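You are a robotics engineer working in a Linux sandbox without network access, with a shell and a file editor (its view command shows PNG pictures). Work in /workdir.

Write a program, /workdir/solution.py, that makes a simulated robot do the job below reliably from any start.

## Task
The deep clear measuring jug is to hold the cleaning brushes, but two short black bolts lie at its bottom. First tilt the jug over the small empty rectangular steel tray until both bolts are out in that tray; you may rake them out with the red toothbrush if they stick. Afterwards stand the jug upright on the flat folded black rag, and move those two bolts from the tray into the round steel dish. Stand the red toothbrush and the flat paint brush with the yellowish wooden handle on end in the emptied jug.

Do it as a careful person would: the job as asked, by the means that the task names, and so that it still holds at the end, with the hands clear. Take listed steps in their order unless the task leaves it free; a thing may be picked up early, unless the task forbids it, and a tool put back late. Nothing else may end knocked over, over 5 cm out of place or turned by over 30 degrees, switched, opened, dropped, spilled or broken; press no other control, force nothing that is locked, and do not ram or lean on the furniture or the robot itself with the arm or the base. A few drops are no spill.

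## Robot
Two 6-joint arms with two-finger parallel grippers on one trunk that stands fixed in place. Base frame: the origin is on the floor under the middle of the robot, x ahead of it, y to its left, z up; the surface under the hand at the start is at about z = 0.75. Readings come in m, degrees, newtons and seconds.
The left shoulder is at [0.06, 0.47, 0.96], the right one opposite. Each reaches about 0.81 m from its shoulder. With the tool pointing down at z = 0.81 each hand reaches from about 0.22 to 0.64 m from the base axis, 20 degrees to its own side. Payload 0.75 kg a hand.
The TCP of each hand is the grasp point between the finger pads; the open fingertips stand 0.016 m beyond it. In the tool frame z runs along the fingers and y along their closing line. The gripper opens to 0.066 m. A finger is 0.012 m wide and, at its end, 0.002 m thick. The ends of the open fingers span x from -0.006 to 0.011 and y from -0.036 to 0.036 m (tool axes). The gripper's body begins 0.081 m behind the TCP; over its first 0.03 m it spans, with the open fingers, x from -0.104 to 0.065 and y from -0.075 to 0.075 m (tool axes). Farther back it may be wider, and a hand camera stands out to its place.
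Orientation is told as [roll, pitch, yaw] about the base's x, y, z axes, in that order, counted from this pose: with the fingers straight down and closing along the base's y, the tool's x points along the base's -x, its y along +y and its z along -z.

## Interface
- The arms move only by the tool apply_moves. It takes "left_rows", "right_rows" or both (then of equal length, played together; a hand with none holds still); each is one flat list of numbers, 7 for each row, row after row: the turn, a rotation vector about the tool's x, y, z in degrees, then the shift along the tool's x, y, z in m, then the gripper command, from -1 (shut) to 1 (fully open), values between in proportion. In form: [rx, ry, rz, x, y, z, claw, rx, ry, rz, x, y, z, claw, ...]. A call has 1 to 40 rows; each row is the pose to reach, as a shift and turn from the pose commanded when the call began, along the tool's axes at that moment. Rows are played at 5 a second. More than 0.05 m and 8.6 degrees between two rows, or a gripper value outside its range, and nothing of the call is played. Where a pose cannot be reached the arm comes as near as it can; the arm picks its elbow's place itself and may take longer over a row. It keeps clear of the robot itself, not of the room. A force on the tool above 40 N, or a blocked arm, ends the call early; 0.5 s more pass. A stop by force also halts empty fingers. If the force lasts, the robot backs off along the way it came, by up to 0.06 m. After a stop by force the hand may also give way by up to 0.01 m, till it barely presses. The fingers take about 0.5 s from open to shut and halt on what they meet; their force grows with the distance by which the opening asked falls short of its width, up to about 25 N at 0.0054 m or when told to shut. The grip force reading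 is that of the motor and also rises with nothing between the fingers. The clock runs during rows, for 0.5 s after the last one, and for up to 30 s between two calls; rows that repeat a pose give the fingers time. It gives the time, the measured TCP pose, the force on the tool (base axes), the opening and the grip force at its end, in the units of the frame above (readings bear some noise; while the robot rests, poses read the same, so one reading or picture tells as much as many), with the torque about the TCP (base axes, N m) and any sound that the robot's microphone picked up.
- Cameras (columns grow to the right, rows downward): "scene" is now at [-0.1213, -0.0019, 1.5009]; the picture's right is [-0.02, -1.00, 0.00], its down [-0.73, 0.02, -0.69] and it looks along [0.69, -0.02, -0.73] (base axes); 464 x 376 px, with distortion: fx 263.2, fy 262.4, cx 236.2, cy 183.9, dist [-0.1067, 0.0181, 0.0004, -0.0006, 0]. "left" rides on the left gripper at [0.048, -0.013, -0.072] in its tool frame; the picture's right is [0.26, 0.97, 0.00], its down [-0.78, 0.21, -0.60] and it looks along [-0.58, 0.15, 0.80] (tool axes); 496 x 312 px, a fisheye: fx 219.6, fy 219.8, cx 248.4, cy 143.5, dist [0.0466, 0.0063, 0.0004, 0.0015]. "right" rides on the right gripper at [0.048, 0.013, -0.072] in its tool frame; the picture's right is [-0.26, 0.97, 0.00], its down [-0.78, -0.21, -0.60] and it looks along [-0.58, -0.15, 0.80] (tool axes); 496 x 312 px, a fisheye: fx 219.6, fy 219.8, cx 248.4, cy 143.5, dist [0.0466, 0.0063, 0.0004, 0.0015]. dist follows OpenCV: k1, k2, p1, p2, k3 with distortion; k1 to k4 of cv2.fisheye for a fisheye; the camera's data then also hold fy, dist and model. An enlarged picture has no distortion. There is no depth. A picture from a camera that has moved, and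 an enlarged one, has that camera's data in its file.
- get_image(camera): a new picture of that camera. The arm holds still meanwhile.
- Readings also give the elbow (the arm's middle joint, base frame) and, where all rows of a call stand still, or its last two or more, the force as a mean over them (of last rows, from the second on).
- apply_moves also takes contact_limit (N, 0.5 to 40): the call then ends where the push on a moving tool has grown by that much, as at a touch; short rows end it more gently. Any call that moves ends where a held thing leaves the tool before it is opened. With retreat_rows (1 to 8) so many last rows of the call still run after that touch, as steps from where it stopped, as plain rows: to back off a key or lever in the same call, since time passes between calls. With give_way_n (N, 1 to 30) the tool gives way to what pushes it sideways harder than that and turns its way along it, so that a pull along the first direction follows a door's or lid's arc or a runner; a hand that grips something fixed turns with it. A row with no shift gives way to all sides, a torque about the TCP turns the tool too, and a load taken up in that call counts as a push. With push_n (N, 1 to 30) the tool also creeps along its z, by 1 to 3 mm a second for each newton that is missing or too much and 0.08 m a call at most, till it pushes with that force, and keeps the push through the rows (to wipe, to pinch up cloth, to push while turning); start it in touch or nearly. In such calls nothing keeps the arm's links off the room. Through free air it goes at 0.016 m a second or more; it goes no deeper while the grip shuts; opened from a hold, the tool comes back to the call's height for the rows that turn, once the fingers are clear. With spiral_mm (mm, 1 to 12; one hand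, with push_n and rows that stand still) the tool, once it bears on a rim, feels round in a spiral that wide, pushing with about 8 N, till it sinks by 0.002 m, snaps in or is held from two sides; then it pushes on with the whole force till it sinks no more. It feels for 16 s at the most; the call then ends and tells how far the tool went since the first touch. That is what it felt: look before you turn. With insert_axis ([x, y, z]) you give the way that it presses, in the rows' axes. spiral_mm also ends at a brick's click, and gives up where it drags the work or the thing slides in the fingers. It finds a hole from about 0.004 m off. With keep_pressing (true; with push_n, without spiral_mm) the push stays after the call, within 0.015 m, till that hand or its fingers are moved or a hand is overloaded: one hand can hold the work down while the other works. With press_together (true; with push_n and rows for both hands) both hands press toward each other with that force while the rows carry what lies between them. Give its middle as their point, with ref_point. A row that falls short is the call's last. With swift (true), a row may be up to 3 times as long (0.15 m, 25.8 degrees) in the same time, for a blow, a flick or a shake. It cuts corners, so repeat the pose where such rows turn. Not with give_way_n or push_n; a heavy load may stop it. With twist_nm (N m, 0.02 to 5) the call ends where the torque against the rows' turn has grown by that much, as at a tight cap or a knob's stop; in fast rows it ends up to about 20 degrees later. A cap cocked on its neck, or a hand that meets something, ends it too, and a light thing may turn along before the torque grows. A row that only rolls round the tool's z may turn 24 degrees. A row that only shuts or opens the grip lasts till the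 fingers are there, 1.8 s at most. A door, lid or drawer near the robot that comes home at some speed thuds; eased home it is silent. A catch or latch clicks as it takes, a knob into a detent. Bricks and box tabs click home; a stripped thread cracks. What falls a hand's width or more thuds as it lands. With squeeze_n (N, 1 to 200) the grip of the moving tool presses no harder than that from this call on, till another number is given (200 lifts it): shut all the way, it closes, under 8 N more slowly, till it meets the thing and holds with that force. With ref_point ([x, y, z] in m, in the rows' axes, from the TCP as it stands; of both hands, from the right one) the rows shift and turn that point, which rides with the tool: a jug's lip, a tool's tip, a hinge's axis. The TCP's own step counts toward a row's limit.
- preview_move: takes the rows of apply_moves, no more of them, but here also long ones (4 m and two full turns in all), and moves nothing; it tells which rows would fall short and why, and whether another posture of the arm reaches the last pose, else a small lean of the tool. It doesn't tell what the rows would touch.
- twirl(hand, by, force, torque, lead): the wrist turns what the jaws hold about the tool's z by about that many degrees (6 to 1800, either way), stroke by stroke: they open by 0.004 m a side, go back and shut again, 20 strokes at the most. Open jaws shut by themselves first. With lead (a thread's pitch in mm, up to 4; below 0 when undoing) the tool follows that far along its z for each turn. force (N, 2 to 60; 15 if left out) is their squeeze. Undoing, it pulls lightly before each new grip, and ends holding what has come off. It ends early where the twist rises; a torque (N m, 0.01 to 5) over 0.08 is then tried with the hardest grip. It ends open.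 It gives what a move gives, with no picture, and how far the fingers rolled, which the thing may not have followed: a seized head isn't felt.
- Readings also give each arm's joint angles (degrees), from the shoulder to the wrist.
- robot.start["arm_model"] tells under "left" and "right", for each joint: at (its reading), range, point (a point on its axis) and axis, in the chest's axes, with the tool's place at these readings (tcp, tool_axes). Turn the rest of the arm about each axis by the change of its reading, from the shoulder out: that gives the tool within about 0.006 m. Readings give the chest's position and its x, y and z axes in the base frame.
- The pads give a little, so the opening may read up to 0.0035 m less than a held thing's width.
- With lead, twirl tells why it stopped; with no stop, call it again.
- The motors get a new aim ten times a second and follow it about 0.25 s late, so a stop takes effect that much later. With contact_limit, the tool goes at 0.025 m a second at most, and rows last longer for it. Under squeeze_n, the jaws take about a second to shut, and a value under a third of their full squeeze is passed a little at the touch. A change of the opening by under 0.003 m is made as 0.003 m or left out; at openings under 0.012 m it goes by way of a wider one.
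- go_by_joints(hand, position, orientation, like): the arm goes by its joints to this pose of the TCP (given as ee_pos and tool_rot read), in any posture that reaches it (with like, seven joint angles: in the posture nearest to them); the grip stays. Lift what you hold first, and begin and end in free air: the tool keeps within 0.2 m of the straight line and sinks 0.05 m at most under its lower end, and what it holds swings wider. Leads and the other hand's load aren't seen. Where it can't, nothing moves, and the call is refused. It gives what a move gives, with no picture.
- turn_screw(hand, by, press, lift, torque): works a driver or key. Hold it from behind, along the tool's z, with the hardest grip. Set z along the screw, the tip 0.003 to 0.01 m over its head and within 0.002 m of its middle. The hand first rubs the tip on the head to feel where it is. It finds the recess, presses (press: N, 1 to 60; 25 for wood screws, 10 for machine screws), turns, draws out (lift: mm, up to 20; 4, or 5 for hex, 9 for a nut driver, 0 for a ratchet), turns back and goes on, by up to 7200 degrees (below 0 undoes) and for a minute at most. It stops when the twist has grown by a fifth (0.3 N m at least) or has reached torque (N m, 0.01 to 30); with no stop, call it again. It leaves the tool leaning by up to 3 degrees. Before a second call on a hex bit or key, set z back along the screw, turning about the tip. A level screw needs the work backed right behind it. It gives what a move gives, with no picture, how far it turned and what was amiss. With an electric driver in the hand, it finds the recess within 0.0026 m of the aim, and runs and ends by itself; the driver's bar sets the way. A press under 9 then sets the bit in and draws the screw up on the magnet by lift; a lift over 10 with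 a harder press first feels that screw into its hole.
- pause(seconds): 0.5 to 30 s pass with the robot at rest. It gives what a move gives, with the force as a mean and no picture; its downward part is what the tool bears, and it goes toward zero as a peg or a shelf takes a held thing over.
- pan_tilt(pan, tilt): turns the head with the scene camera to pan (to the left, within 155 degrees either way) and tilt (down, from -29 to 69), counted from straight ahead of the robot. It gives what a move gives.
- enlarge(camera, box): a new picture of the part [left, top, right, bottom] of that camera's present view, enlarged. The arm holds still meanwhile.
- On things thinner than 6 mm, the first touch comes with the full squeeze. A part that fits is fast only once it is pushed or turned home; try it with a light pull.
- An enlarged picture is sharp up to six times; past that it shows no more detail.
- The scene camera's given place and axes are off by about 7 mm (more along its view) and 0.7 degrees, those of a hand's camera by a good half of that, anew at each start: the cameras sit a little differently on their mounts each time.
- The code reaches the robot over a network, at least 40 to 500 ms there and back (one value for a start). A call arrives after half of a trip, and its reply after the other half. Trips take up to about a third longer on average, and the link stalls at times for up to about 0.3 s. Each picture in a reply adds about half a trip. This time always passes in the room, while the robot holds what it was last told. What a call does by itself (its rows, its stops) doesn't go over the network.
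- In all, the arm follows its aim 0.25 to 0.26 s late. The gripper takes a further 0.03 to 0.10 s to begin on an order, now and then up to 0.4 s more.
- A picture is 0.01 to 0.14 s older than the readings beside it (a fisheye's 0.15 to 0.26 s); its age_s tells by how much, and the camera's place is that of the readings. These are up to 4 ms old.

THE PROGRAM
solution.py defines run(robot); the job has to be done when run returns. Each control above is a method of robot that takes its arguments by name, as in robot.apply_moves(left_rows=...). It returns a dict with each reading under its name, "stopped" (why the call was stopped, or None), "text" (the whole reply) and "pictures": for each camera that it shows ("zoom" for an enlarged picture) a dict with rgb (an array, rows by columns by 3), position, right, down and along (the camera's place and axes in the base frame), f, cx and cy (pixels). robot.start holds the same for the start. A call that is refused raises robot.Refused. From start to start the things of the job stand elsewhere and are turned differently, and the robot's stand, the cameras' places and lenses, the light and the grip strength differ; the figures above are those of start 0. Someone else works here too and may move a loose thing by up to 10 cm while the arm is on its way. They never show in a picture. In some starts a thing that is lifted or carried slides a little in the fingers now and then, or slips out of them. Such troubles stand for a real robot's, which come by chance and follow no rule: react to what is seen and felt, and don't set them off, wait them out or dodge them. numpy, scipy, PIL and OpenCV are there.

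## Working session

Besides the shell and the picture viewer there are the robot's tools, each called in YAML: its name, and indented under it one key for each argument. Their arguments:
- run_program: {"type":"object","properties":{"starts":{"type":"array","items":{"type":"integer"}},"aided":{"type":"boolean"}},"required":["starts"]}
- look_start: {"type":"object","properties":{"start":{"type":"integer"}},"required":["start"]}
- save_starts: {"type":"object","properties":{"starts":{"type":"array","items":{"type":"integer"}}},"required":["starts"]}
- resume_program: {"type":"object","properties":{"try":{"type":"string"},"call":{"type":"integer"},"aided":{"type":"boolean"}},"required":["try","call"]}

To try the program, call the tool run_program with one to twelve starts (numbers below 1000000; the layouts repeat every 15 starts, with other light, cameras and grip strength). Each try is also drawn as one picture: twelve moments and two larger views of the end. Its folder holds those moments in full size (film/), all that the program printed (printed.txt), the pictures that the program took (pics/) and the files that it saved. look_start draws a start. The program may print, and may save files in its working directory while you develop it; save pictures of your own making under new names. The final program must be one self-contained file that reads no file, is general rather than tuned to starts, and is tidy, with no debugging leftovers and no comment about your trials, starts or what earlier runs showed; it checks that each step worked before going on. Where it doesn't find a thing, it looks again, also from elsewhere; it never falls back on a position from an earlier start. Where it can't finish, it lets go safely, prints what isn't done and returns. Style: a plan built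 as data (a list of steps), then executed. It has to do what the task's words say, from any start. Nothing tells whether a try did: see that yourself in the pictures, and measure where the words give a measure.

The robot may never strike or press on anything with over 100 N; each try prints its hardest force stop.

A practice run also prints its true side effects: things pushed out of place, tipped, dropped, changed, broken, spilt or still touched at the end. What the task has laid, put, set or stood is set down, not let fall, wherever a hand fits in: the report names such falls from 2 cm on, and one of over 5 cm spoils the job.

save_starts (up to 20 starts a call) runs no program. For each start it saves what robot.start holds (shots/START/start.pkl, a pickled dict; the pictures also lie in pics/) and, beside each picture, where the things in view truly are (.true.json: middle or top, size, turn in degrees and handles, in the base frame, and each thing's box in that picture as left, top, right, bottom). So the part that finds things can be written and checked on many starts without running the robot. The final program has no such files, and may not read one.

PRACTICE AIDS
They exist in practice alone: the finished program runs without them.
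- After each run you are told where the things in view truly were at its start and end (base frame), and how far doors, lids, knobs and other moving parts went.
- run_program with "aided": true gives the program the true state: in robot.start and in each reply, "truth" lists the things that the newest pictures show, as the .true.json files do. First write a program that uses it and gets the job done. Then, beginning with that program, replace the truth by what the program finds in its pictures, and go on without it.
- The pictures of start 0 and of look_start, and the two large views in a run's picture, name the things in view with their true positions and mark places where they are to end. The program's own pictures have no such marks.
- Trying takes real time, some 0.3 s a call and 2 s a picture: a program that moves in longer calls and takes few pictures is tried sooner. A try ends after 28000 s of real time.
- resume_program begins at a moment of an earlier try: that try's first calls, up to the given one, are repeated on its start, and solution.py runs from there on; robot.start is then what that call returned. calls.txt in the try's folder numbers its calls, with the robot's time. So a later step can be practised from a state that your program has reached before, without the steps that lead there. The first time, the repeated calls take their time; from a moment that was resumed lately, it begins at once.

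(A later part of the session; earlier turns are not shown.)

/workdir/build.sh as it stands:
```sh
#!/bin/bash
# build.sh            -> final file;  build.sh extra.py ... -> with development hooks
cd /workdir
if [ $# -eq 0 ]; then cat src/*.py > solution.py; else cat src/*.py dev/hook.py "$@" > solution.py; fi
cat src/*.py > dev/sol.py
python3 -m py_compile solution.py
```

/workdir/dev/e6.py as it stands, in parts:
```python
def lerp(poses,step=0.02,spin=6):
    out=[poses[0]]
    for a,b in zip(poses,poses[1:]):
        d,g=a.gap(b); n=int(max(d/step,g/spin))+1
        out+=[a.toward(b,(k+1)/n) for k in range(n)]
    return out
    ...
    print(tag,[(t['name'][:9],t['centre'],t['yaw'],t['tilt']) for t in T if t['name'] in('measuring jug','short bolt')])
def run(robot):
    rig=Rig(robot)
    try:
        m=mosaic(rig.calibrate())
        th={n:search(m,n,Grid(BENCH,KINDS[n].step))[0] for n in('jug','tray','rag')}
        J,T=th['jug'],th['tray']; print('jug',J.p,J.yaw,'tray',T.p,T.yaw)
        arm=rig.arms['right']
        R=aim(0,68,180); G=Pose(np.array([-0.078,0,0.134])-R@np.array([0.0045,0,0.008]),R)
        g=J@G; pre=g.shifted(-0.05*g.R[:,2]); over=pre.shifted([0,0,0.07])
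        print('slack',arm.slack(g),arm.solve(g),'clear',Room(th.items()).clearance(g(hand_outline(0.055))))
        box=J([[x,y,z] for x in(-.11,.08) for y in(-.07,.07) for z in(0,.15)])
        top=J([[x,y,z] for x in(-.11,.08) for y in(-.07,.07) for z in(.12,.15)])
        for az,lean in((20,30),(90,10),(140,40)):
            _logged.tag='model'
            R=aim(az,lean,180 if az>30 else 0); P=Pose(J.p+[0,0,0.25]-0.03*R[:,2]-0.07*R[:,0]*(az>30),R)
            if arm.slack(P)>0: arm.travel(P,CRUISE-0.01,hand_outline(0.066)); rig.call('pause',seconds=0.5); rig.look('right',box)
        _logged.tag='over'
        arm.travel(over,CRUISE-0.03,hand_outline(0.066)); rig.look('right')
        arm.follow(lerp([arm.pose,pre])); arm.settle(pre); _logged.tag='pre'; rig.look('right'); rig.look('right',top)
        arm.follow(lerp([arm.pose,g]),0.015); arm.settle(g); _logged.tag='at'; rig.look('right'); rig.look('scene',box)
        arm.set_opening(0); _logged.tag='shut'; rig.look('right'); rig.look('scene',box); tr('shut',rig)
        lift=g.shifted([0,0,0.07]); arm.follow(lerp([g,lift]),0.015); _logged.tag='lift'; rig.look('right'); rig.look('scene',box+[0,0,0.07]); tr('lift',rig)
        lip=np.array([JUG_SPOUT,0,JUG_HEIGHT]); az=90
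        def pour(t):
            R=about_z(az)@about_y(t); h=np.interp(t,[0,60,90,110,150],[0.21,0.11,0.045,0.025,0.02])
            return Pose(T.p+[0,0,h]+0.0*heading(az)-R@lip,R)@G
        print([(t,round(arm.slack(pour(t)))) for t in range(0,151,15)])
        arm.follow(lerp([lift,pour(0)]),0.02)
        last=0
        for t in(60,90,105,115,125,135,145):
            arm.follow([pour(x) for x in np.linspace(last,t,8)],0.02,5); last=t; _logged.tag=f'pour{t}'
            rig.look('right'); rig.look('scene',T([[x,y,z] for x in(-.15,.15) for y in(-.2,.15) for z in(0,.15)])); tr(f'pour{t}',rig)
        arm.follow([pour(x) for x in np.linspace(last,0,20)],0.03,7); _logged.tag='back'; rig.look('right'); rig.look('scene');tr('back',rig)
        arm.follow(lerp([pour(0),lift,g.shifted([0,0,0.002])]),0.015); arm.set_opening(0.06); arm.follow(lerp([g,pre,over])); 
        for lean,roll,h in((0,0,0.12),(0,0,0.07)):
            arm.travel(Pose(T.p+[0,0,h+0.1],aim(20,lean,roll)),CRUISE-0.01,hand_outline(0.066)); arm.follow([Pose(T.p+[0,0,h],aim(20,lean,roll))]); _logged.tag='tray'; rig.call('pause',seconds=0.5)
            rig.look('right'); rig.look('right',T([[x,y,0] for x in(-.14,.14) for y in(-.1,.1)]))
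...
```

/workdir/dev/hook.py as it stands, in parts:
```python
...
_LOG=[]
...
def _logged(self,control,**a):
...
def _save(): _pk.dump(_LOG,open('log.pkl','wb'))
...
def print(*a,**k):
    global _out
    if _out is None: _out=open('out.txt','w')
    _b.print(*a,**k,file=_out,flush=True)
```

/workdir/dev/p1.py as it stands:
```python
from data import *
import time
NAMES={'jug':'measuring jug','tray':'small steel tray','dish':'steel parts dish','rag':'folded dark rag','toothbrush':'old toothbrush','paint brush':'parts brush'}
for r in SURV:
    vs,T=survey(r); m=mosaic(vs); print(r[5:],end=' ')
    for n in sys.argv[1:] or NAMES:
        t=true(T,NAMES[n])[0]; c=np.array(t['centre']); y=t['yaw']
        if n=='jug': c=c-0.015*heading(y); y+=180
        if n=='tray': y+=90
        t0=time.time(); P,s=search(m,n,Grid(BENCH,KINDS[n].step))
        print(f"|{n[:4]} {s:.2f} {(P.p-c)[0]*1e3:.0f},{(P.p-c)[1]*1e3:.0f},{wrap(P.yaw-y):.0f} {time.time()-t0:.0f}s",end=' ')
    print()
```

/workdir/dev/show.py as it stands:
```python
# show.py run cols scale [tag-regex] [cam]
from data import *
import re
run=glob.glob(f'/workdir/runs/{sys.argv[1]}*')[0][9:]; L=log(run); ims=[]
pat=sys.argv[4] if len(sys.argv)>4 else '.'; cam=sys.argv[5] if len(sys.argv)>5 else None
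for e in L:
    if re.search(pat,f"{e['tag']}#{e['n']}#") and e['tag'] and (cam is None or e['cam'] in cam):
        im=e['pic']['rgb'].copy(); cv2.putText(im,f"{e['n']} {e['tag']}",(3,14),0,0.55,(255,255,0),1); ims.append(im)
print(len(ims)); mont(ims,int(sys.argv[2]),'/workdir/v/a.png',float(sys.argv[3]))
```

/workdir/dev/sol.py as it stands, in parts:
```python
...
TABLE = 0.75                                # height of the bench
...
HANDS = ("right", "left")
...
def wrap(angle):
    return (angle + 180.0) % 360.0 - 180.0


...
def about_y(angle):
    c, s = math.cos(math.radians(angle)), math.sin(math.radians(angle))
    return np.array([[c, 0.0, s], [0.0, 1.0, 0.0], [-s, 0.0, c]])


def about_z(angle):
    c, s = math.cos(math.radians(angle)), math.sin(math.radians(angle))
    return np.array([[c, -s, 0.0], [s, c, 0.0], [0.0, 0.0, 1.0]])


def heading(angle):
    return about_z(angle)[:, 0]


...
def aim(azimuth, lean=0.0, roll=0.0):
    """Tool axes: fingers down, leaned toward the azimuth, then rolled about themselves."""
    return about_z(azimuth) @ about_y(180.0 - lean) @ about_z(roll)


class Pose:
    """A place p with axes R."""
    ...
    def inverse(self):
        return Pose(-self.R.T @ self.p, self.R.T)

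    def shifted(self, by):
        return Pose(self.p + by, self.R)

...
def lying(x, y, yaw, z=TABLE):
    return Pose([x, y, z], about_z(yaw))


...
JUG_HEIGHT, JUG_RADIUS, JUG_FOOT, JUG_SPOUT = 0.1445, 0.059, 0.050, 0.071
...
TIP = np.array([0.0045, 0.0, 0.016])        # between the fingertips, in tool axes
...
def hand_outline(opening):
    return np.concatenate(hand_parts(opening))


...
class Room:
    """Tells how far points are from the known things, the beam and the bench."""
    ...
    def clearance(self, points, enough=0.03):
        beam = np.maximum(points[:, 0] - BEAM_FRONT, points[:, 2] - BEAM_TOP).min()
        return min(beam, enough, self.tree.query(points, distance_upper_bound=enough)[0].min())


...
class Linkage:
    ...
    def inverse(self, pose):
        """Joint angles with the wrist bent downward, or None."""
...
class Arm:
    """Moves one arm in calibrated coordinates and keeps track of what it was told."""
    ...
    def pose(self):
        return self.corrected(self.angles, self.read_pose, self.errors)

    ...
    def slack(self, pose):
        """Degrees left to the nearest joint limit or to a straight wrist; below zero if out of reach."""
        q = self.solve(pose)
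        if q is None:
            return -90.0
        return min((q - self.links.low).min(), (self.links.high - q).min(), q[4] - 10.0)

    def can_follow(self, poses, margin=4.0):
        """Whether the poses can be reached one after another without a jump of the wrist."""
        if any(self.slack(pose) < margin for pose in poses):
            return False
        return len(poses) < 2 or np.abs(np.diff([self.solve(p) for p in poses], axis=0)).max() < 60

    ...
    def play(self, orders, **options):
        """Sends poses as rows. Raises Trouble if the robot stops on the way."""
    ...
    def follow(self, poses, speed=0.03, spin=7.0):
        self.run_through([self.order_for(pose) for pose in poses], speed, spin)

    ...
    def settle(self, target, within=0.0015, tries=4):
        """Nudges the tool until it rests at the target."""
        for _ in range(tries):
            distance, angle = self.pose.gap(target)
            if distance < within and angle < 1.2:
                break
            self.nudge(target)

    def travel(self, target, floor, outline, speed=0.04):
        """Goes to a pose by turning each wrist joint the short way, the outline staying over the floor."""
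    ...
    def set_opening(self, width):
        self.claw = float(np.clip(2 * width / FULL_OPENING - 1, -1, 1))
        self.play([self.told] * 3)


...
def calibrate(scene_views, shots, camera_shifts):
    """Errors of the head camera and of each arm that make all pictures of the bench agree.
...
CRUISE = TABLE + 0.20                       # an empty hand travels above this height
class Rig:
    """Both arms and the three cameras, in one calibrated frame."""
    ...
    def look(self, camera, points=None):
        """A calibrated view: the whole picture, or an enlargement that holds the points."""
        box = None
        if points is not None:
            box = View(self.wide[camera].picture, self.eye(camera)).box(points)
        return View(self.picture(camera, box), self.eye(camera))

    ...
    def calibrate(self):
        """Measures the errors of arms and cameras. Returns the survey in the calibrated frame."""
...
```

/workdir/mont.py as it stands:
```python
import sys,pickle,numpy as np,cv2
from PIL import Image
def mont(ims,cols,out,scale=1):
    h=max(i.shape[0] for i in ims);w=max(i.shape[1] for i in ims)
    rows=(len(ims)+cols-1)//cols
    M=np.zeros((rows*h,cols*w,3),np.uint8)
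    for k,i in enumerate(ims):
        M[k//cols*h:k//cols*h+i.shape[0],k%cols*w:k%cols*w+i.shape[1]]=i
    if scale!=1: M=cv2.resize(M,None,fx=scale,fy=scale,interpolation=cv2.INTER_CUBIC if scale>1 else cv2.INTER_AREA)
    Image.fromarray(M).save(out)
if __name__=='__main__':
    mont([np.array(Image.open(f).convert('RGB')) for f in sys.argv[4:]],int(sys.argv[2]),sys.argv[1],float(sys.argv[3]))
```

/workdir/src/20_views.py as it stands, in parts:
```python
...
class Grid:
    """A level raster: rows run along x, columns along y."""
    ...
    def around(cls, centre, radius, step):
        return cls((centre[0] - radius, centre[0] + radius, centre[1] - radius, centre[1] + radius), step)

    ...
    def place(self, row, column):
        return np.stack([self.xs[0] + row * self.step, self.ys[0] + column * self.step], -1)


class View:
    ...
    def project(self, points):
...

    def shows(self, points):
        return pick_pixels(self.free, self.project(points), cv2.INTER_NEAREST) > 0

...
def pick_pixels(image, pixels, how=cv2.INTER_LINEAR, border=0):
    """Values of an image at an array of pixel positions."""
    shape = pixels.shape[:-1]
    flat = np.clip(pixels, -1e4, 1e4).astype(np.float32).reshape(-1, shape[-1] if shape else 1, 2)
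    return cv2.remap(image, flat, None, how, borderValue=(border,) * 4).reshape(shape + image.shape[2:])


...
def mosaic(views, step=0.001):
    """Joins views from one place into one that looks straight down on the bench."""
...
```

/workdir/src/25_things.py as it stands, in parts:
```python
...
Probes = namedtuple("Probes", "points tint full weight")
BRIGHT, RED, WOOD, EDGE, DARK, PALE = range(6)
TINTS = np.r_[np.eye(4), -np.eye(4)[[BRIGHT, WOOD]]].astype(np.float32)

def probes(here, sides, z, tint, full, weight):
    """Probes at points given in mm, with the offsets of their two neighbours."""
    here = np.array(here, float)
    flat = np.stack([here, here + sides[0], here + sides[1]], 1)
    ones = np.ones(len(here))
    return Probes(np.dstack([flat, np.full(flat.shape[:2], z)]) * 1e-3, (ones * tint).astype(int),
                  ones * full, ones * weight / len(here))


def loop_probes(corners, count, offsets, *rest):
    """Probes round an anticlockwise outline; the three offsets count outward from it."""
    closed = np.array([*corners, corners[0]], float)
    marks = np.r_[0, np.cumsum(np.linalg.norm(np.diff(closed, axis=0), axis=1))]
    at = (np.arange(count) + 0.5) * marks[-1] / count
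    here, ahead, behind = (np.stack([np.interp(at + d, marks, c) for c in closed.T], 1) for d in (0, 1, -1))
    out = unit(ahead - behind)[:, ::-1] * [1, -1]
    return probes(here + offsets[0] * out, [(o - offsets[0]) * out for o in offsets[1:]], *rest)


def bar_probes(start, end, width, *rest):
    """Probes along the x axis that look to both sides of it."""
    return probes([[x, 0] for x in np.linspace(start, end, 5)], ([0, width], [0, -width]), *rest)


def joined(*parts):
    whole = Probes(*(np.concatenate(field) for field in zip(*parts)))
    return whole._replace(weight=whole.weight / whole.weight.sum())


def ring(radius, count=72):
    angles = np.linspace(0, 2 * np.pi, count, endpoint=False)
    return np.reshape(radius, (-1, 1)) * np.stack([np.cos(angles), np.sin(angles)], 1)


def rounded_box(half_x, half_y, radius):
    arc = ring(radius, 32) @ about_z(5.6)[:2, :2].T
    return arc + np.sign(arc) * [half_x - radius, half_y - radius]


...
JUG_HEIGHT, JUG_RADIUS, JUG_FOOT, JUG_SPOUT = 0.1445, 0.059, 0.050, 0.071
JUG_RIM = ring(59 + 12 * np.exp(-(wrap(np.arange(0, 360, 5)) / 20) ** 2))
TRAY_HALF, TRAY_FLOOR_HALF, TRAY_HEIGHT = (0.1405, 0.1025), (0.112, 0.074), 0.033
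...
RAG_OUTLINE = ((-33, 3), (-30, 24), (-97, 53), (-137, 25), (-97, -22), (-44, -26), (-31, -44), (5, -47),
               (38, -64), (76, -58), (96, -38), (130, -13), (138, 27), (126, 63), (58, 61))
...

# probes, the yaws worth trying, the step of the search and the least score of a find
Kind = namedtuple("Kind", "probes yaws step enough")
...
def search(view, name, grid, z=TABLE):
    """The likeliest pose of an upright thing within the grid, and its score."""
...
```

View /workdir/v/a.png

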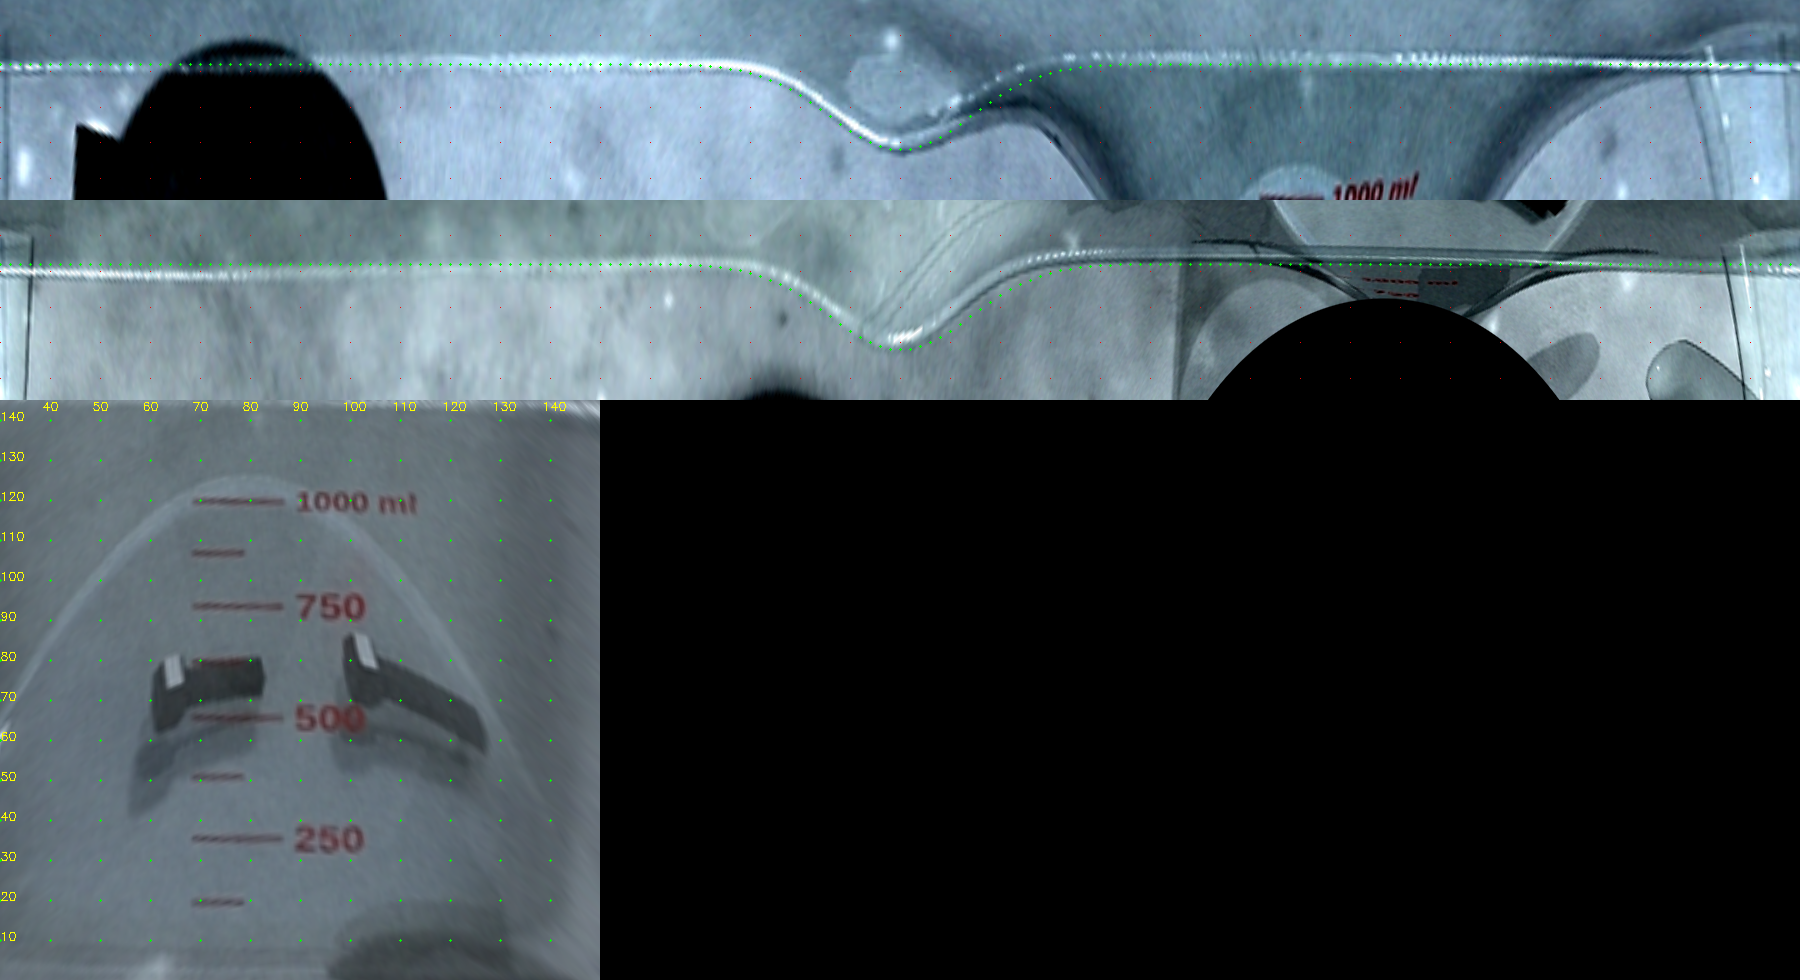

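```bash
cd /workdir && python3 - <<'E'
s=open('/workdir/src/25_things.py').read()
s=s.replace("ring(59 + 12 * np.exp(-(wrap(np.arange(0, 360, 5)) / 20) ** 2))","ring(58.8 + 11.4 * np.exp(-(wrap(np.arange(0, 360, 5)) / 17.5) ** 2))")
open('/workdir/src/25_things.py','w').write(s)
s=open('/workdir/dev/e6.py').read()
s=s[:s.index('def run')]+'''
def run(robot):
    rig=Rig(robot)
    try:
        m=mosaic(rig.calibrate())
        J=search(m,'jug',Grid((0.35,0.55,-0.2,0.15),0.0015))[0]
        arm=rig.arms['right']; first=True
        for name,lean,roll,x,z,depth in (('bar68',68,0,-0.078,0.134,0.008),('bar88',88,0,-0.075,0.134,0.008),('bend50',50,0,-0.088,0.128,0.010),('deep45',45,0,-0.088,0.130,0.022),('down10',10,0,-0.0955,0.115,0.010),('vert80',80,0,-0.0955,0.10,0.018)):
            R=aim(0,lean,roll); G=Pose(np.array([x,0,z])-R@(TIP-[0,0,depth]),R)
            box=J([[x,y,z] for x in(-.11,.08) for y in(-.07,.07) for z in(0,.15)])
            g=J@G; pre=g.shifted(-0.05*g.R[:,2]); over=pre.shifted([0,0,0.05])
            print(name,'slack',arm.slack(g))
            arm.travel(over,CRUISE-0.03 if first else 0.8,hand_outline(0.066)); first=False
            _logged.tag=name
            J=search(rig.look('scene',box),'jug',Grid.around(J.p,0.02,0.0015))[0]; g=J@G; pre=g.shifted(-0.05*g.R[:,2]); print('J',J.p,J.yaw)
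            arm.follow(lerp([arm.pose,pre,g]),0.015); arm.settle(g)
            arm.claw=-1; arm.play([arm.told]*5,squeeze_n=200)
            lift=g.shifted([0,0,0.035]); arm.follow(lerp([g,lift]),0.015)
            out=[]
            for sq in (200,16,12,9,7,5,4):
                arm.play([arm.told]*6,squeeze_n=sq); rig.look('scene',box)
                t=[t for t in _LOG[-1]['truth'] if t['name']=='measuring jug'][0]
                out.append((sq,rig.reading['right_finger_force'],arm.opening,t['tilt'],t['centre'][2]))
                if t['tilt']>8: break
            print('RESULT',name,out)
            arm.follow(lerp([lift,g.shifted([0,0,0.001])]),0.01); arm.claw=0.9; arm.play([arm.told]*4,squeeze_n=200); arm.follow(lerp([g,pre,over]))
    except Trouble as e: print('TROUBLE',e)
    finally: _save()
'''
open('/workdir/dev/e7.py','w').write(s)
E
./build.sh dev/e7.py
```

```text
(no output)
```

run_program:
  starts: [15]
  aided: true

```text
start 15: the program ran to its end; ended at 223 s after 121 calls; force stops 0; side effects: none; picture: runs/010_start15/film.png
truly, at the start (base frame, m): measuring jug middle [0.45, -0.115, 0.822], turned -90.0 degrees; small steel tray middle [0.43, -0.38, 0.766], turned -90.0 degrees; folded dark rag middle [0.397, 0.259, 0.757], turned -101.0 degrees; short bolt middle [0.45, -0.092, 0.759], turned -90.0 degrees; steel parts dish middle [0.725, -0.239, 0.771], turned -97.0 degrees; short bolt middle [0.45, -0.132, 0.759], turned -90.0 degrees; old toothbrush middle [0.34, -0.191, 0.757], turned -90.0 degrees; parts brush middle [0.27, -0.205, 0.754], turned -125.0 degrees; green cloth middle [0.437, -0.605, 0.762], its own corners [[0.346, -0.63, 0.751], [0.424, -0.682, 0.751], [0.491, -0.572, 0.751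], [0.333, -0.575, 0.751]], 46% lying open
truly, at the end (base frame, m): measuring jug middle [0.469, -0.165, 0.822], turned -88.0 degrees; small steel tray middle [0.43, -0.38, 0.766], turned -90.0 degrees; folded dark rag middle [0.397, 0.259, 0.757], turned -101.0 degrees; short bolt middle [0.462, -0.136, 0.759], turned -76.0 degrees; steel parts dish middle [0.725, -0.239, 0.771], turned -97.0 degrees; short bolt middle [0.47, -0.176, 0.759], turned -79.0 degrees; old toothbrush middle [0.34, -0.191, 0.757], turned -90.0 degrees; parts brush middle [0.27, -0.205, 0.754], turned -125.0 degrees; green cloth middle [0.437, -0.605, 0.762], its own corners [[0.346, -0.63, 0.751], [0.424, -0.682, 0.751], [0.491, -0.572, 0.751], [0.333, -0.575, 0.751]], 46% lying open; red screwdriver middle [0.527, 0.63, 0.77], turned -32.0 degrees; ratchet handle middle [0.579, 0.722, 0.804], turned -165.0 degrees; club hammer middle [0.662, 0.707, 0.789], turned -163.0 degrees
```

```bash
cd /workdir && grep -E 'RESULT|TROUBLE|slack|^J' runs/010_start15/out.txt
```

```text
bar68 slack 39.0314790034964
J [ 0.442 -0.104  0.75 ] 89.57205764529904
RESULT bar68 [(200, 27.6, 0.0213, 2, 0.84), (16, 16.8, 0.0217, 6, 0.836), (12, 11.4, 0.0213, 11, 0.833)]
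bar88 slack 24.95977901221363
J [ 0.448 -0.114  0.75 ] 89.67589457435994
RESULT bar88 [(200, 27.6, 0.0213, 2, 0.843), (16, 17.4, 0.0217, 9, 0.837)]
bend50 slack 40.58198348218845
J [ 0.45  -0.124  0.75 ] 91.46854464229695
RESULT bend50 [(200, 28.3, 0.0213, 10, 0.832)]
deep45 slack 40.1180947068059
J [ 0.455 -0.135  0.75 ] 91.05821093811859
RESULT deep45 [(200, 28.2, 0.0189, 2, 0.836), (16, 16.8, 0.0189, 9, 0.831)]
down10 slack 44.9115662737881
J [ 0.458 -0.145  0.75 ] 90.8022798146852
RESULT down10 [(200, 28.0, 0.0217, 8, 0.831), (16, 17.4, 0.0217, 9, 0.831)]
vert80 slack 27.272669852803716
J [ 0.463 -0.152  0.75 ] 89.49087841180987
RESULT vert80 [(200, 27.8, 0.0185, 1, 0.845), (16, 16.4, 0.0185, 10, 0.832)]
```

```bash
cd /workdir/dev && cat >> data.py <<'E'
def fake_arms():
    class R: reading=pickle.load(open('/workdir/shots/0/start.pkl','rb'))
    return {h:Arm(R,h) for h in HANDS}
E
python3 - <<'E'
from data import *
arm=fake_arms()['right']
def G(lean,roll,z=0.10,side=-90):
    R=aim(side,lean,roll); return Pose(np.array([-0.0955,0,z])-R@(TIP-[0,0,0.016]),R)
lip=np.array([JUG_SPOUT,0,JUG_HEIGHT])
for lean in (45,60,75,90):
  for roll in (0,180):
    g=G(lean,roll); 
    print('lean',lean,'roll',roll,'self-clear',round(Room([('jug',lying(1,0,0))]).clearance((lying(1,0,0)@g)(hand_outline(0.028))),4),'pick',[round(arm.slack(lying(0.45,y,90)@g)) for y in(-.1,0,.1)],'low',round(g(hand_outline(0.03))[:,2].min(),3),'beam',[round(Room([]).clearance((lying(0.45,y,90)@g)(hand_outline(0.03))),3) for y in(-.1,0,.1)])
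    for ty in (-0.38,-0.18):
      out=[]
      for az in range(0,360,20):
        def pour(t):
            R=about_z(az)@about_y(t); h=np.interp(t,[0,60,90,110,150],[0.20,0.11,0.045,0.025,0.02])
            return Pose(np.array([0.43,ty,0.75+h])-0.03*heading(az)-R@lip,R)@g
        P=[pour(t) for t in range(0,136,9)]; s=min(arm.slack(p) for p in P)
        if s>3 and arm.can_follow(P): out.append((az,round(s),round(min(Room([('tray',lying(0.43,ty,0))]).clearance(p(hand_outline(0.01))) for p in P)*1000)))
      print('   ',ty,out)
E
```

```text
lean 45 roll 0 self-clear 0.0005 pick [22, 32, 22] low 0.087 beam [0.03, 0.03, 0.03]
    -0.38 []
    -0.18 []
lean 45 roll 180 self-clear 0.0004 pick [23, 32, 22] low 0.081 beam [0.03, 0.03, 0.03]
    -0.38 []
    -0.18 [(180, 6, 16)]
lean 60 roll 0 self-clear 0.0009 pick [33, 34, 21] low 0.082 beam [0.03, 0.03, 0.03]
    -0.38 [(40, 6, 18), (60, 12, 30)]
    -0.18 [(80, 10, 30)]
lean 60 roll 180 self-clear 0.0025 pick [35, 33, 20] low 0.043 beam [0.03, 0.03, 0.03]
    -0.38 [(60, 11, 13), (160, 11, 10), (180, 14, 30)]
    -0.18 [(100, 6, 6), (180, 12, 30)]
lean 75 roll 0 self-clear 0.0044 pick [17, 29, 16] low 0.059 beam [0.03, 0.03, 0.03]
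    -0.38 [(20, 8, 24), (40, 8, 24)]
    -0.18 [(60, 10, 30), (80, 10, 28)]
lean 75 roll 180 self-clear 0.0067 pick [35, 27, 15] low 0.008 beam [np.float64(0.028), np.float64(0.028), np.float64(0.028)]
    -0.38 [(40, 4, -19), (60, 7, -8), (140, 21, 14), (160, 22, 30), (180, 8, 30)]
    -0.18 [(160, 22, 30), (180, 9, 30)]
lean 90 roll 0 self-clear 0.0086 pick [9, 21, 10] low 0.039 beam [np.float64(0.028), np.float64(0.028), np.float64(0.028)]
    -0.38 [(0, 5, 21)]
    -0.18 [(40, 9, 11), (60, 6, 30)]
lean 90 roll 180 self-clear 0.0091 pick [26, 20, 8] low -0.02 beam [np.float64(0.028), np.float64(0.028), np.float64(0.028)]
    -0.38 [(40, 5, -31), (60, 6, -6), (120, 13, 30), (140, 26, 30), (160, 16, 30)]
    -0.18 [(140, 5, 30), (160, 20, 30)]
```

```bash
cd /workdir && python3 - <<'E'
s=open('/workdir/dev/e6.py').read()
s=s[:s.index('def run')]+'''
def run(robot):
    rig=Rig(robot)
    try:
        m=mosaic(rig.calibrate())
        J=search(m,'jug',Grid((0.35,0.55,-0.2,0.15),0.0015))[0]; T=search(m,'tray',Grid((0.35,0.55,-0.45,-0.1),0.003))[0]
        arm=rig.arms['right']
        lip=np.array([JUG_SPOUT,0,JUG_HEIGHT])
        def side(lean,roll,depth):
            R=aim(0,lean,roll); return Pose(np.array([0.008,0.0575,JUG_HEIGHT-depth])-R@TIP,R)
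        def B(lean,roll):
            R=aim(-90,lean,roll); return Pose(np.array([-0.0955,0,0.10])-R@(TIP-[0,0,0.012]),R)
        for name,G,az,op,worst in (('side45',side(45,0,0.028),90,0.04,100),('side55',side(55,0,0.022),90,0.04,100),('B70',B(70,0),40,0.028,125)):
            box=J([[x,y,z] for x in(-.11,.08) for y in(-.07,.07) for z in(0,.15)])
            g=J@G; over=g.shifted([0,0,0.08]-0.05*g.R[:,2])
            print(name,'slack',arm.slack(g)); _logged.tag=name
            arm.set_opening(op); arm.travel(over,CRUISE-0.03,hand_outline(op))
            J=search(rig.look('scene',box),'jug',Grid.around(J.p,0.02,0.0015))[0]; g=J@G; pre=g.shifted(-0.05*g.R[:,2]); print('J',J.p,J.yaw,'clear',Room([('jug',J)]).clearance(g(hand_outline(op))))
            arm.follow(lerp([arm.pose,pre]),0.015); arm.settle(pre); arm.follow(lerp([pre,g]),0.015); arm.settle(g)
            arm.claw=-1; arm.play([arm.told]*5,squeeze_n=200)
            def note(what):
                rig.look('scene',(arm.pose@G.inverse())([[x,y,z] for x in(-.11,.08) for y in(-.07,.07) for z in(0,.15)]))
                t=[t for t in _LOG[-1]['truth'] if t['name']=='measuring jug']; t=t[0] if t else dict(tilt=0,yaw=0,centre=[0,0,0]); P=arm.pose@G.inverse()
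                print('RESULT',name,what,rig.reading['right_finger_force'],arm.opening,'tilt',t['tilt'],round(P.tilt),'off',((t['centre']-P([-0.015,0,0.072]))*1e3).round())
                return t['tilt']
            note('shut')
            lift=g.shifted([0,0,0.07]); arm.follow(lerp([g,lift]),0.015); note('lift')
            def pour(t):
                R=about_z(az)@about_y(t); h=np.interp(t,[0,60,90,110,150],[0.21,0.12,0.07,0.05,0.04])
                return Pose(T.p+[0,0,h]-0.03*heading(az)-R@lip,R)@G
            print('RESULT slack',[(t,round(arm.slack(pour(t)))) for t in range(0,151,15)])
            arm.follow(lerp([lift,pour(0)]),0.02); arm.follow([pour(x) for x in np.linspace(0,worst,14)],0.02,5)
            t0=note('worst')
            for sq in (20,16,12,9,7,5):
                arm.play([arm.told]*6,squeeze_n=sq)
                if abs(note(sq)-t0)>5: break
            arm.play([arm.told]*4,squeeze_n=200)
            arm.follow([pour(x) for x in np.linspace(worst,0,14)],0.02,7); note('back')
            arm.follow(lerp([pour(0),lift,g.shifted([0,0,0.002])]),0.015); arm.set_opening(op); arm.follow(lerp([g,pre,over]))
    except Trouble as e: print('TROUBLE',e)
    finally: _save()
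'''
open('/workdir/dev/e8.py','w').write(s)
E
./build.sh dev/e8.py
```

```text
(no output)
```

run_program:
  starts: [15]
  aided: true

```text
start 15: the program ran to its end; ended at 162 s after 77 calls; force stops 0; side effects: none; picture: runs/011_start15/film.png
truly, at the start (base frame, m): measuring jug middle [0.45, -0.115, 0.822], turned -90.0 degrees; small steel tray middle [0.43, -0.38, 0.766], turned -90.0 degrees; folded dark rag middle [0.397, 0.259, 0.757], turned -101.0 degrees; short bolt middle [0.45, -0.092, 0.759], turned -90.0 degrees; steel parts dish middle [0.725, -0.239, 0.771], turned -97.0 degrees; short bolt middle [0.45, -0.132, 0.759], turned -90.0 degrees; old toothbrush middle [0.34, -0.191, 0.757], turned -90.0 degrees; parts brush middle [0.27, -0.205, 0.754], turned -125.0 degrees; green cloth middle [0.437, -0.605, 0.762], its own corners [[0.346, -0.63, 0.751], [0.424, -0.682, 0.751], [0.491, -0.572, 0.751], [0.333, -0.575, 0.751]], 46% lying open
truly, at the end (base frame, m): measuring jug middle [0.447, -0.031, 0.822], turned -80.0 degrees; small steel tray middle [0.431, -0.357, 0.766], turned -92.0 degrees; folded dark rag middle [0.397, 0.259, 0.757], turned -101.0 degrees; short bolt middle [0.449, -0.045, 0.759], turned 114.0 degrees; steel parts dish middle [0.725, -0.239, 0.771], turned -97.0 degrees; short bolt middle [0.434, -0.045, 0.759], turned 72.0 degrees; old toothbrush middle [0.34, -0.189, 0.757], turned -90.0 degrees; parts brush middle [0.27, -0.205, 0.754], turned -125.0 degrees; red screwdriver middle [0.527, 0.63, 0.77], turned -32.0 degrees; ratchet handle middle [0.579, 0.722, 0.804], turned -165.0 degrees; club hammer middle [0.662, 0.707, 0.789], turned -163.0 degrees
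```

```bash
cd /workdir && grep -E 'RESULT|TROUBLE|slack|^J' runs/011_start15/out.txt; cd dev; python3 show.py 011 6 0.6
```

```text
side45 slack 25.91294745302305
J [ 0.442 -0.104  0.75 ] 89.66600802661188 clear 0.0021395283852298197
RESULT side45 shut 28.3 0.0063 tilt 2 0 off [ 5. -1. -0.]
RESULT side45 lift 28.2 0.0059 tilt 0 3 off [7. 2. 1.]
RESULT slack [(0, 43), (15, 53), (30, 54), (45, 51), (60, 52), (75, 57), (90, 51), (105, 41), (120, 30), (135, 18), (150, 7)]
RESULT side45 worst 28.2 0.0059 tilt 97 99 off [9. 6. 4.]
RESULT side45 20 17.0 0.0063 tilt 97 100 off [10.  6.  3.]
RESULT side45 16 17.0 0.0063 tilt 97 100 off [10.  7.  3.]
RESULT side45 12 11.0 0.0063 tilt 97 100 off [10.  7.  2.]
RESULT side45 9 7.5 0.0038 tilt 63 100 off [  9.  -1. -43.]
RESULT side45 back 27.7 0.0032 tilt 33 0 off [10. 42.  2.]
side55 slack 31.07095185718528
J [ 0.449 -0.108  0.75 ] -0.26338065602015454 clear 0.0011671504753004536
TROUBLE the right arm was stopped: None
10
```

View /workdir/v/a.png

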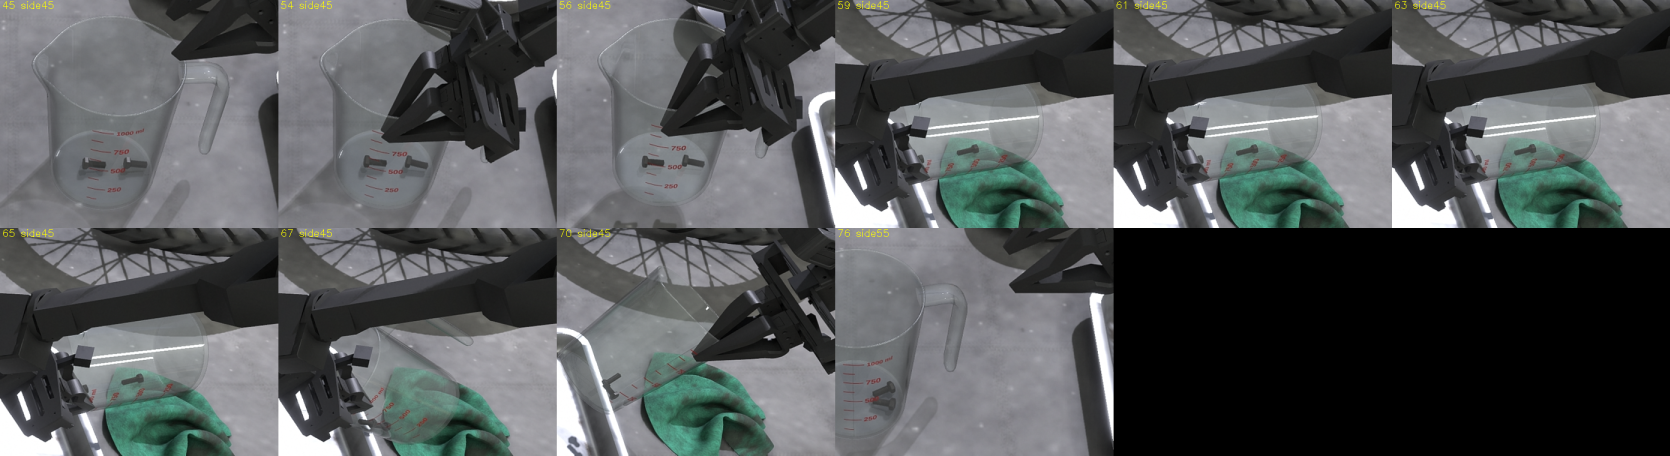

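```bash
cd /workdir && python3 - <<'E'
s=open('/workdir/src/20_views.py').read()
s=s.replace('''    def shows(self, points):''','''    def hide(self, points):
        """Marks the pixels behind a convex body as unknown."""
        ahead = points[(points - self.pose.p) @ self.pose.R[:, 2] > 0.01]
        if len(ahead) > 2:
            hull = cv2.convexHull(np.clip(self.project(ahead), -9000, 9000).astype(np.int32))
            cv2.fillConvexPoly(self.free, hull, 0)
            cv2.polylines(self.free, [hull], True, 0, 5)

    def shows(self, points):''')
open('/workdir/src/20_views.py','w').write(s)

s=open('/workdir/src/25_things.py').read()
a=s.index('def probes('); b=s.index('def loop_probes')
s=s[:a]+'''def probes(here, sides, z, tint, full, weight):
    """Probes at points given in mm, with the offsets of their two neighbours."""
    here = np.array(here, float)
    flat = np.stack([here, here + sides[0], here + sides[1]], 1)
    ones = np.ones(len(here))
    return Probes(np.dstack([flat, z * np.ones(flat.shape[:2])]) * 1e-3, (ones * tint).astype(int),
                  ones * full, ones * weight / len(here))


'''+s[b:]
a=s.index('# probes, the yaws')
s=s[:a]+'''

def scale_probes():
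    """Probes on the red strokes of the jug's scale."""
    heights = np.array([19.5, 35, 51, 65.5, 80, 93.5, 107, 120])[:, None]
    strokes = (50 + 0.06 * heights) * heading(72)[:2]
    return joined(probes(strokes, (0, 0), heights + [0, 4, -4], RED, 0.08, 1),
                  probes(strokes, [-6 * heading(162)[:2]] * 2, heights + 1e-3 * np.arange(3), RED, 0.08, 1), share=0.6)


def bolt_probes():
    axis = [[x, 0] for x in (-8, -4, 0, 4, 8)]
    return joined(*(probes(axis, sides, 5, DARK, 0.5, 1) for sides in ([[0, 8]] * 2, [[0, -8]] * 2, [[0, 8], [0, -8]])),
                  probes([[-8, 0], [8, 0]], [[[-8, 0], [8, 0]]] * 2, 5, DARK, 0.5, 1.5),
                  probes([[9, -4], [9, 4]], [[[0, -6], [0, 6]]] * 2, 5, DARK, 0.5, 0.7))


# probes, the yaws worth trying, the step of the search and the least score of a find
Kind = namedtuple("Kind", "probes yaws step enough")
KINDS = {
    "jug": Kind(joined(loop_probes(JUG_RIM, 60, (0, -2.5, 2.5), 144.5, BRIGHT, 0.06, 2),
                       loop_probes(JUG_RIM, 30, (0, -5, 5), 144.5, EDGE, 0.4, 1),
                       loop_probes(ring(48), 20, (0, -3, 3), 3, BRIGHT, 0.04, 0.8), scale_probes()),
                np.arange(0, 360, 12), 0.0015, 0.3),
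    "tray": Kind(joined(loop_probes(rounded_box(140.5, 102.5, 35), 40, (-3, 4, 7), 33, BRIGHT, 0.3, 2),
                        loop_probes(rounded_box(140.5, 102.5, 35), 20, (-6, -15, -17), 33, BRIGHT, 0.3, 1)),
                 np.arange(0, 180, 4), 0.003, 0.45),
    "dish": Kind(joined(loop_probes(ring(73.5), 48, (0, -8, 7), 40, EDGE, 0.5, 4),
                        loop_probes(ring(35), 12, (0, 60, 60), 2, BRIGHT, 0.3, 1)),
                 np.zeros(1), 0.0015, 0.45),
    "rag": Kind(joined(loop_probes(RAG_OUTLINE, 50, (-5, 7, 7), 6, DARK, 0.5, 1)), np.arange(0, 360, 6), 0.004, 0.5),
    "toothbrush": Kind(joined(bar_probes(-61, -31, 10, 7, RED, 0.35, 3),
                              probes([[-61, 0], [-31, 0]], [[[-9, 0], [9, 0]]] * 2, 7, RED, 0.3, 1),
                              bar_probes(-15, 45, 9, 7, RED, 0.07, 1), bar_probes(-15, 45, 9, 7, BRIGHT, 0.2, 1),
                              probes([[46, 0]], ([16, 0], [26, 0]), 7, BRIGHT, 0.3, 0.5)),
                       np.arange(0, 360, 5), 0.002, 0.5),
    "paint brush": Kind(joined(bar_probes(-40, 0, 13, 7, WOOD, 0.12, 3), bar_probes(46, 66, 22, 7, WOOD, 0.12, 1),
                               bar_probes(-40, 0, 12, 7, BRIGHT, 0.3, 1), bar_probes(19, 38, 17, 7, BRIGHT, 0.3, 1),
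                               probes([[19, 0], [29, 6], [29, -6], [38, 0]], ([-29, 0], [26, 0]), 7, PALE, 0.1, 1.5),
                               probes([[-41, 0], [11, 0]], [[[-8, 0], [8, 0]]] * 2, 7, WOOD, 0.12, 1.5),
                               probes([[10, -8], [10, 8]], [[[0, -8], [0, 8]]] * 2, 7, WOOD, 0.12, 1)),
                        np.arange(0, 360, 5), 0.002, 0.45),
    "bolt": Kind(bolt_probes(), np.arange(0, 360, 15), 0.0015, 0.5)}


# ---------------------------------------------------------------- finding them

def tally(samples, full):
    """What probes add to a score and to the share that was seen, from their three samples in a view."""
    value = np.tanh((samples[0] - np.maximum(samples[1], samples[2])) / full)
    seen = value == value
    return np.where(seen, np.maximum(value, -0.3), 0), seen


def likeness(views, model, places, axes):
    """How well the views agree with a thing at each of many poses, up to one."""
    points = model.points.reshape(-1, 3) @ np.swapaxes(axes, 1, 2) + places[:, None]
    total, known = 0.0, 0.0
    for view in views:
        colours = pick_pixels(view.colours, view.project(points), border=np.nan).reshape(len(places), -1, 3, 4)
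        value, seen = tally(np.einsum("pnkc,nc->kpn", colours, TINTS[model.tint]), model.full)
        total, known = total + value @ model.weight, known + seen @ model.weight
    return total / np.maximum(known, 0.7)


def refine(views, model, pose, shift, swing, about=np.zeros(3), first=1000):
    """The pose nearby that fits the views best, and its score.

    Shift and swing give the doubt along and about the thing's own axes, in m and degrees.
    """
    chance = np.random.default_rng(0)
    free = np.r_[shift, swing] > 0
    middle, spread = np.zeros(free.sum()), np.diag(np.r_[shift, swing][free] ** 2)

    def placed(changes):
        full = np.zeros((len(changes), 6))
        full[:, free] = changes
        turns = Rotation.from_rotvec(full[:, 3:], degrees=True).as_matrix()
        return pose(full[:, :3] + about - turns @ about), pose.R @ turns

    best = middle[None]
    for share in (1, 2, 3, 4, 4, 4):
        changes = np.r_[best, chance.multivariate_normal(middle, spread, first // share)]
        best = changes[np.argsort(-likeness(views, model, *placed(changes)))[:12]]
        middle, spread = best.mean(0), 1.5 * np.cov(best.T) + 0.05 * spread
    places, axes = placed(best[:1])
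    return Pose(places[0], axes[0]), likeness(views, model, places, axes)[0]


def score_map(views, kind, grid, z):
    """For each cell of the grid the best score of an upright thing there, and its yaw."""
    level = np.ptp(kind.probes.points[..., 2], axis=1) == 0
    model, step = Probes(*(field[level] for field in kind.probes)), grid.step
    edge = int(np.abs(model.points[..., :2]).max() * 1.5 / step) + 1
    wide = Grid((grid.xs[0] - edge * step, grid.xs[-1] + (edge + 0.5) * step,
                 grid.ys[0] - edge * step, grid.ys[-1] + (edge + 0.5) * step), step)
    keys = list(zip(model.points[:, 0, 2], model.tint))
    flats = [{(height, tint): pick_pixels(view.colours @ TINTS[tint], view.project(wide.points(z + height)), border=np.nan)
              for height, tint in set(keys)} for view in views]
    rows, columns = grid.shape
    best, yaws = np.full(grid.shape, -1.0), np.zeros(grid.shape)
    for yaw in kind.yaws:
        cells = np.round((model.points @ about_z(yaw).T)[..., :2] / step).astype(int) + edge
        total, known = np.zeros((2, *grid.shape), np.float32)
        for flat, (key, three, full, weight) in itertools.product(flats, zip(keys, cells, model.full, model.weight)):
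            value, seen = tally([flat[key][i:i + rows, j:j + columns] for i, j in three], np.float32(full))
            total += np.float32(weight) * value
            known += np.float32(weight) * seen
        score = total / np.maximum(known, 0.7)
        yaws[score > best] = yaw
        best = np.maximum(best, score)
    return best, yaws


def search(views, name, grid, z=TABLE, allowed=True, count=3):
    """The likeliest poses of an upright thing within the grid, each with its score, the best one first."""
    kind = KINDS[name]
    scores, yaws = score_map(views, kind, grid, z)
    scores = np.where(allowed, scores, -1.0)
    swing = kind.yaws[1] / 2 if len(kind.yaws) > 1 else 0
    found = []
    for _ in range(count):
        row, column = np.unravel_index(scores.argmax(), grid.shape)
        cv2.circle(scores, (int(column), int(row)), 4, -1.0, -1)
        rough = lying(*grid.place(row, column), yaws[row, column], z)
        found.append(refine(views, kind.probes, rough, (grid.step, grid.step, 0), (0, 0, swing)))
    return sorted(found, key=lambda find: -find[1])


'''
s=s.replace('''def joined(*parts):
    whole = Probes(*(np.concatenate(field) for field in zip(*parts)))
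    return whole._replace(weight=whole.weight / whole.weight.sum())''','''def joined(*parts, share=1.0):
    whole = Probes(*(np.concatenate(field) for field in zip(*parts)))
    return whole._replace(weight=share * whole.weight / whole.weight.sum())''')
open('/workdir/src/25_things.py','w').write(s)
E
./build.sh; cd dev; sed -i 's/P,s=search(m,n,Grid(BENCH,KINDS\[n\].step))/P,s=search([m],n,Grid(BENCH,KINDS[n].step))[0]/' p1.py; python3 p1.py jug toothbrush
```

```text
007_start0 |jug 0.57 -8,-5,-3 7s |toot 0.89 -9,-1,2 2s 
008_start2 |jug 0.64 -5,-8,-1 7s |toot 0.88 -7,-3,2 2s 
008_start3 |jug 0.58 -1,4,-1 7s |toot 0.90 2,5,3 2s 
008_start5 |jug 0.56 6,4,-0 7s |toot 0.90 8,3,-1 2s 
008_start6 |jug 0.59 -0,-4,0 7s |toot 0.88 0,1,2 2s 
008_start7 |jug 0.51 1,3,-0 7s |toot 0.89 2,5,2 2s 
008_start8 |jug 0.71 -3,0,0 7s |toot 0.92 -4,-2,-2 2s 
008_start10 |jug 0.58 -0,5,-1 7s |toot 0.88 2,4,2 2s 
008_start11 |jug 0.57 -2,-4,-1 7s |toot 0.93 -1,-1,1 2s 
008_start13 |jug 0.66 9,0,1 7s |toot 0.89 11,-1,3 2s 
```

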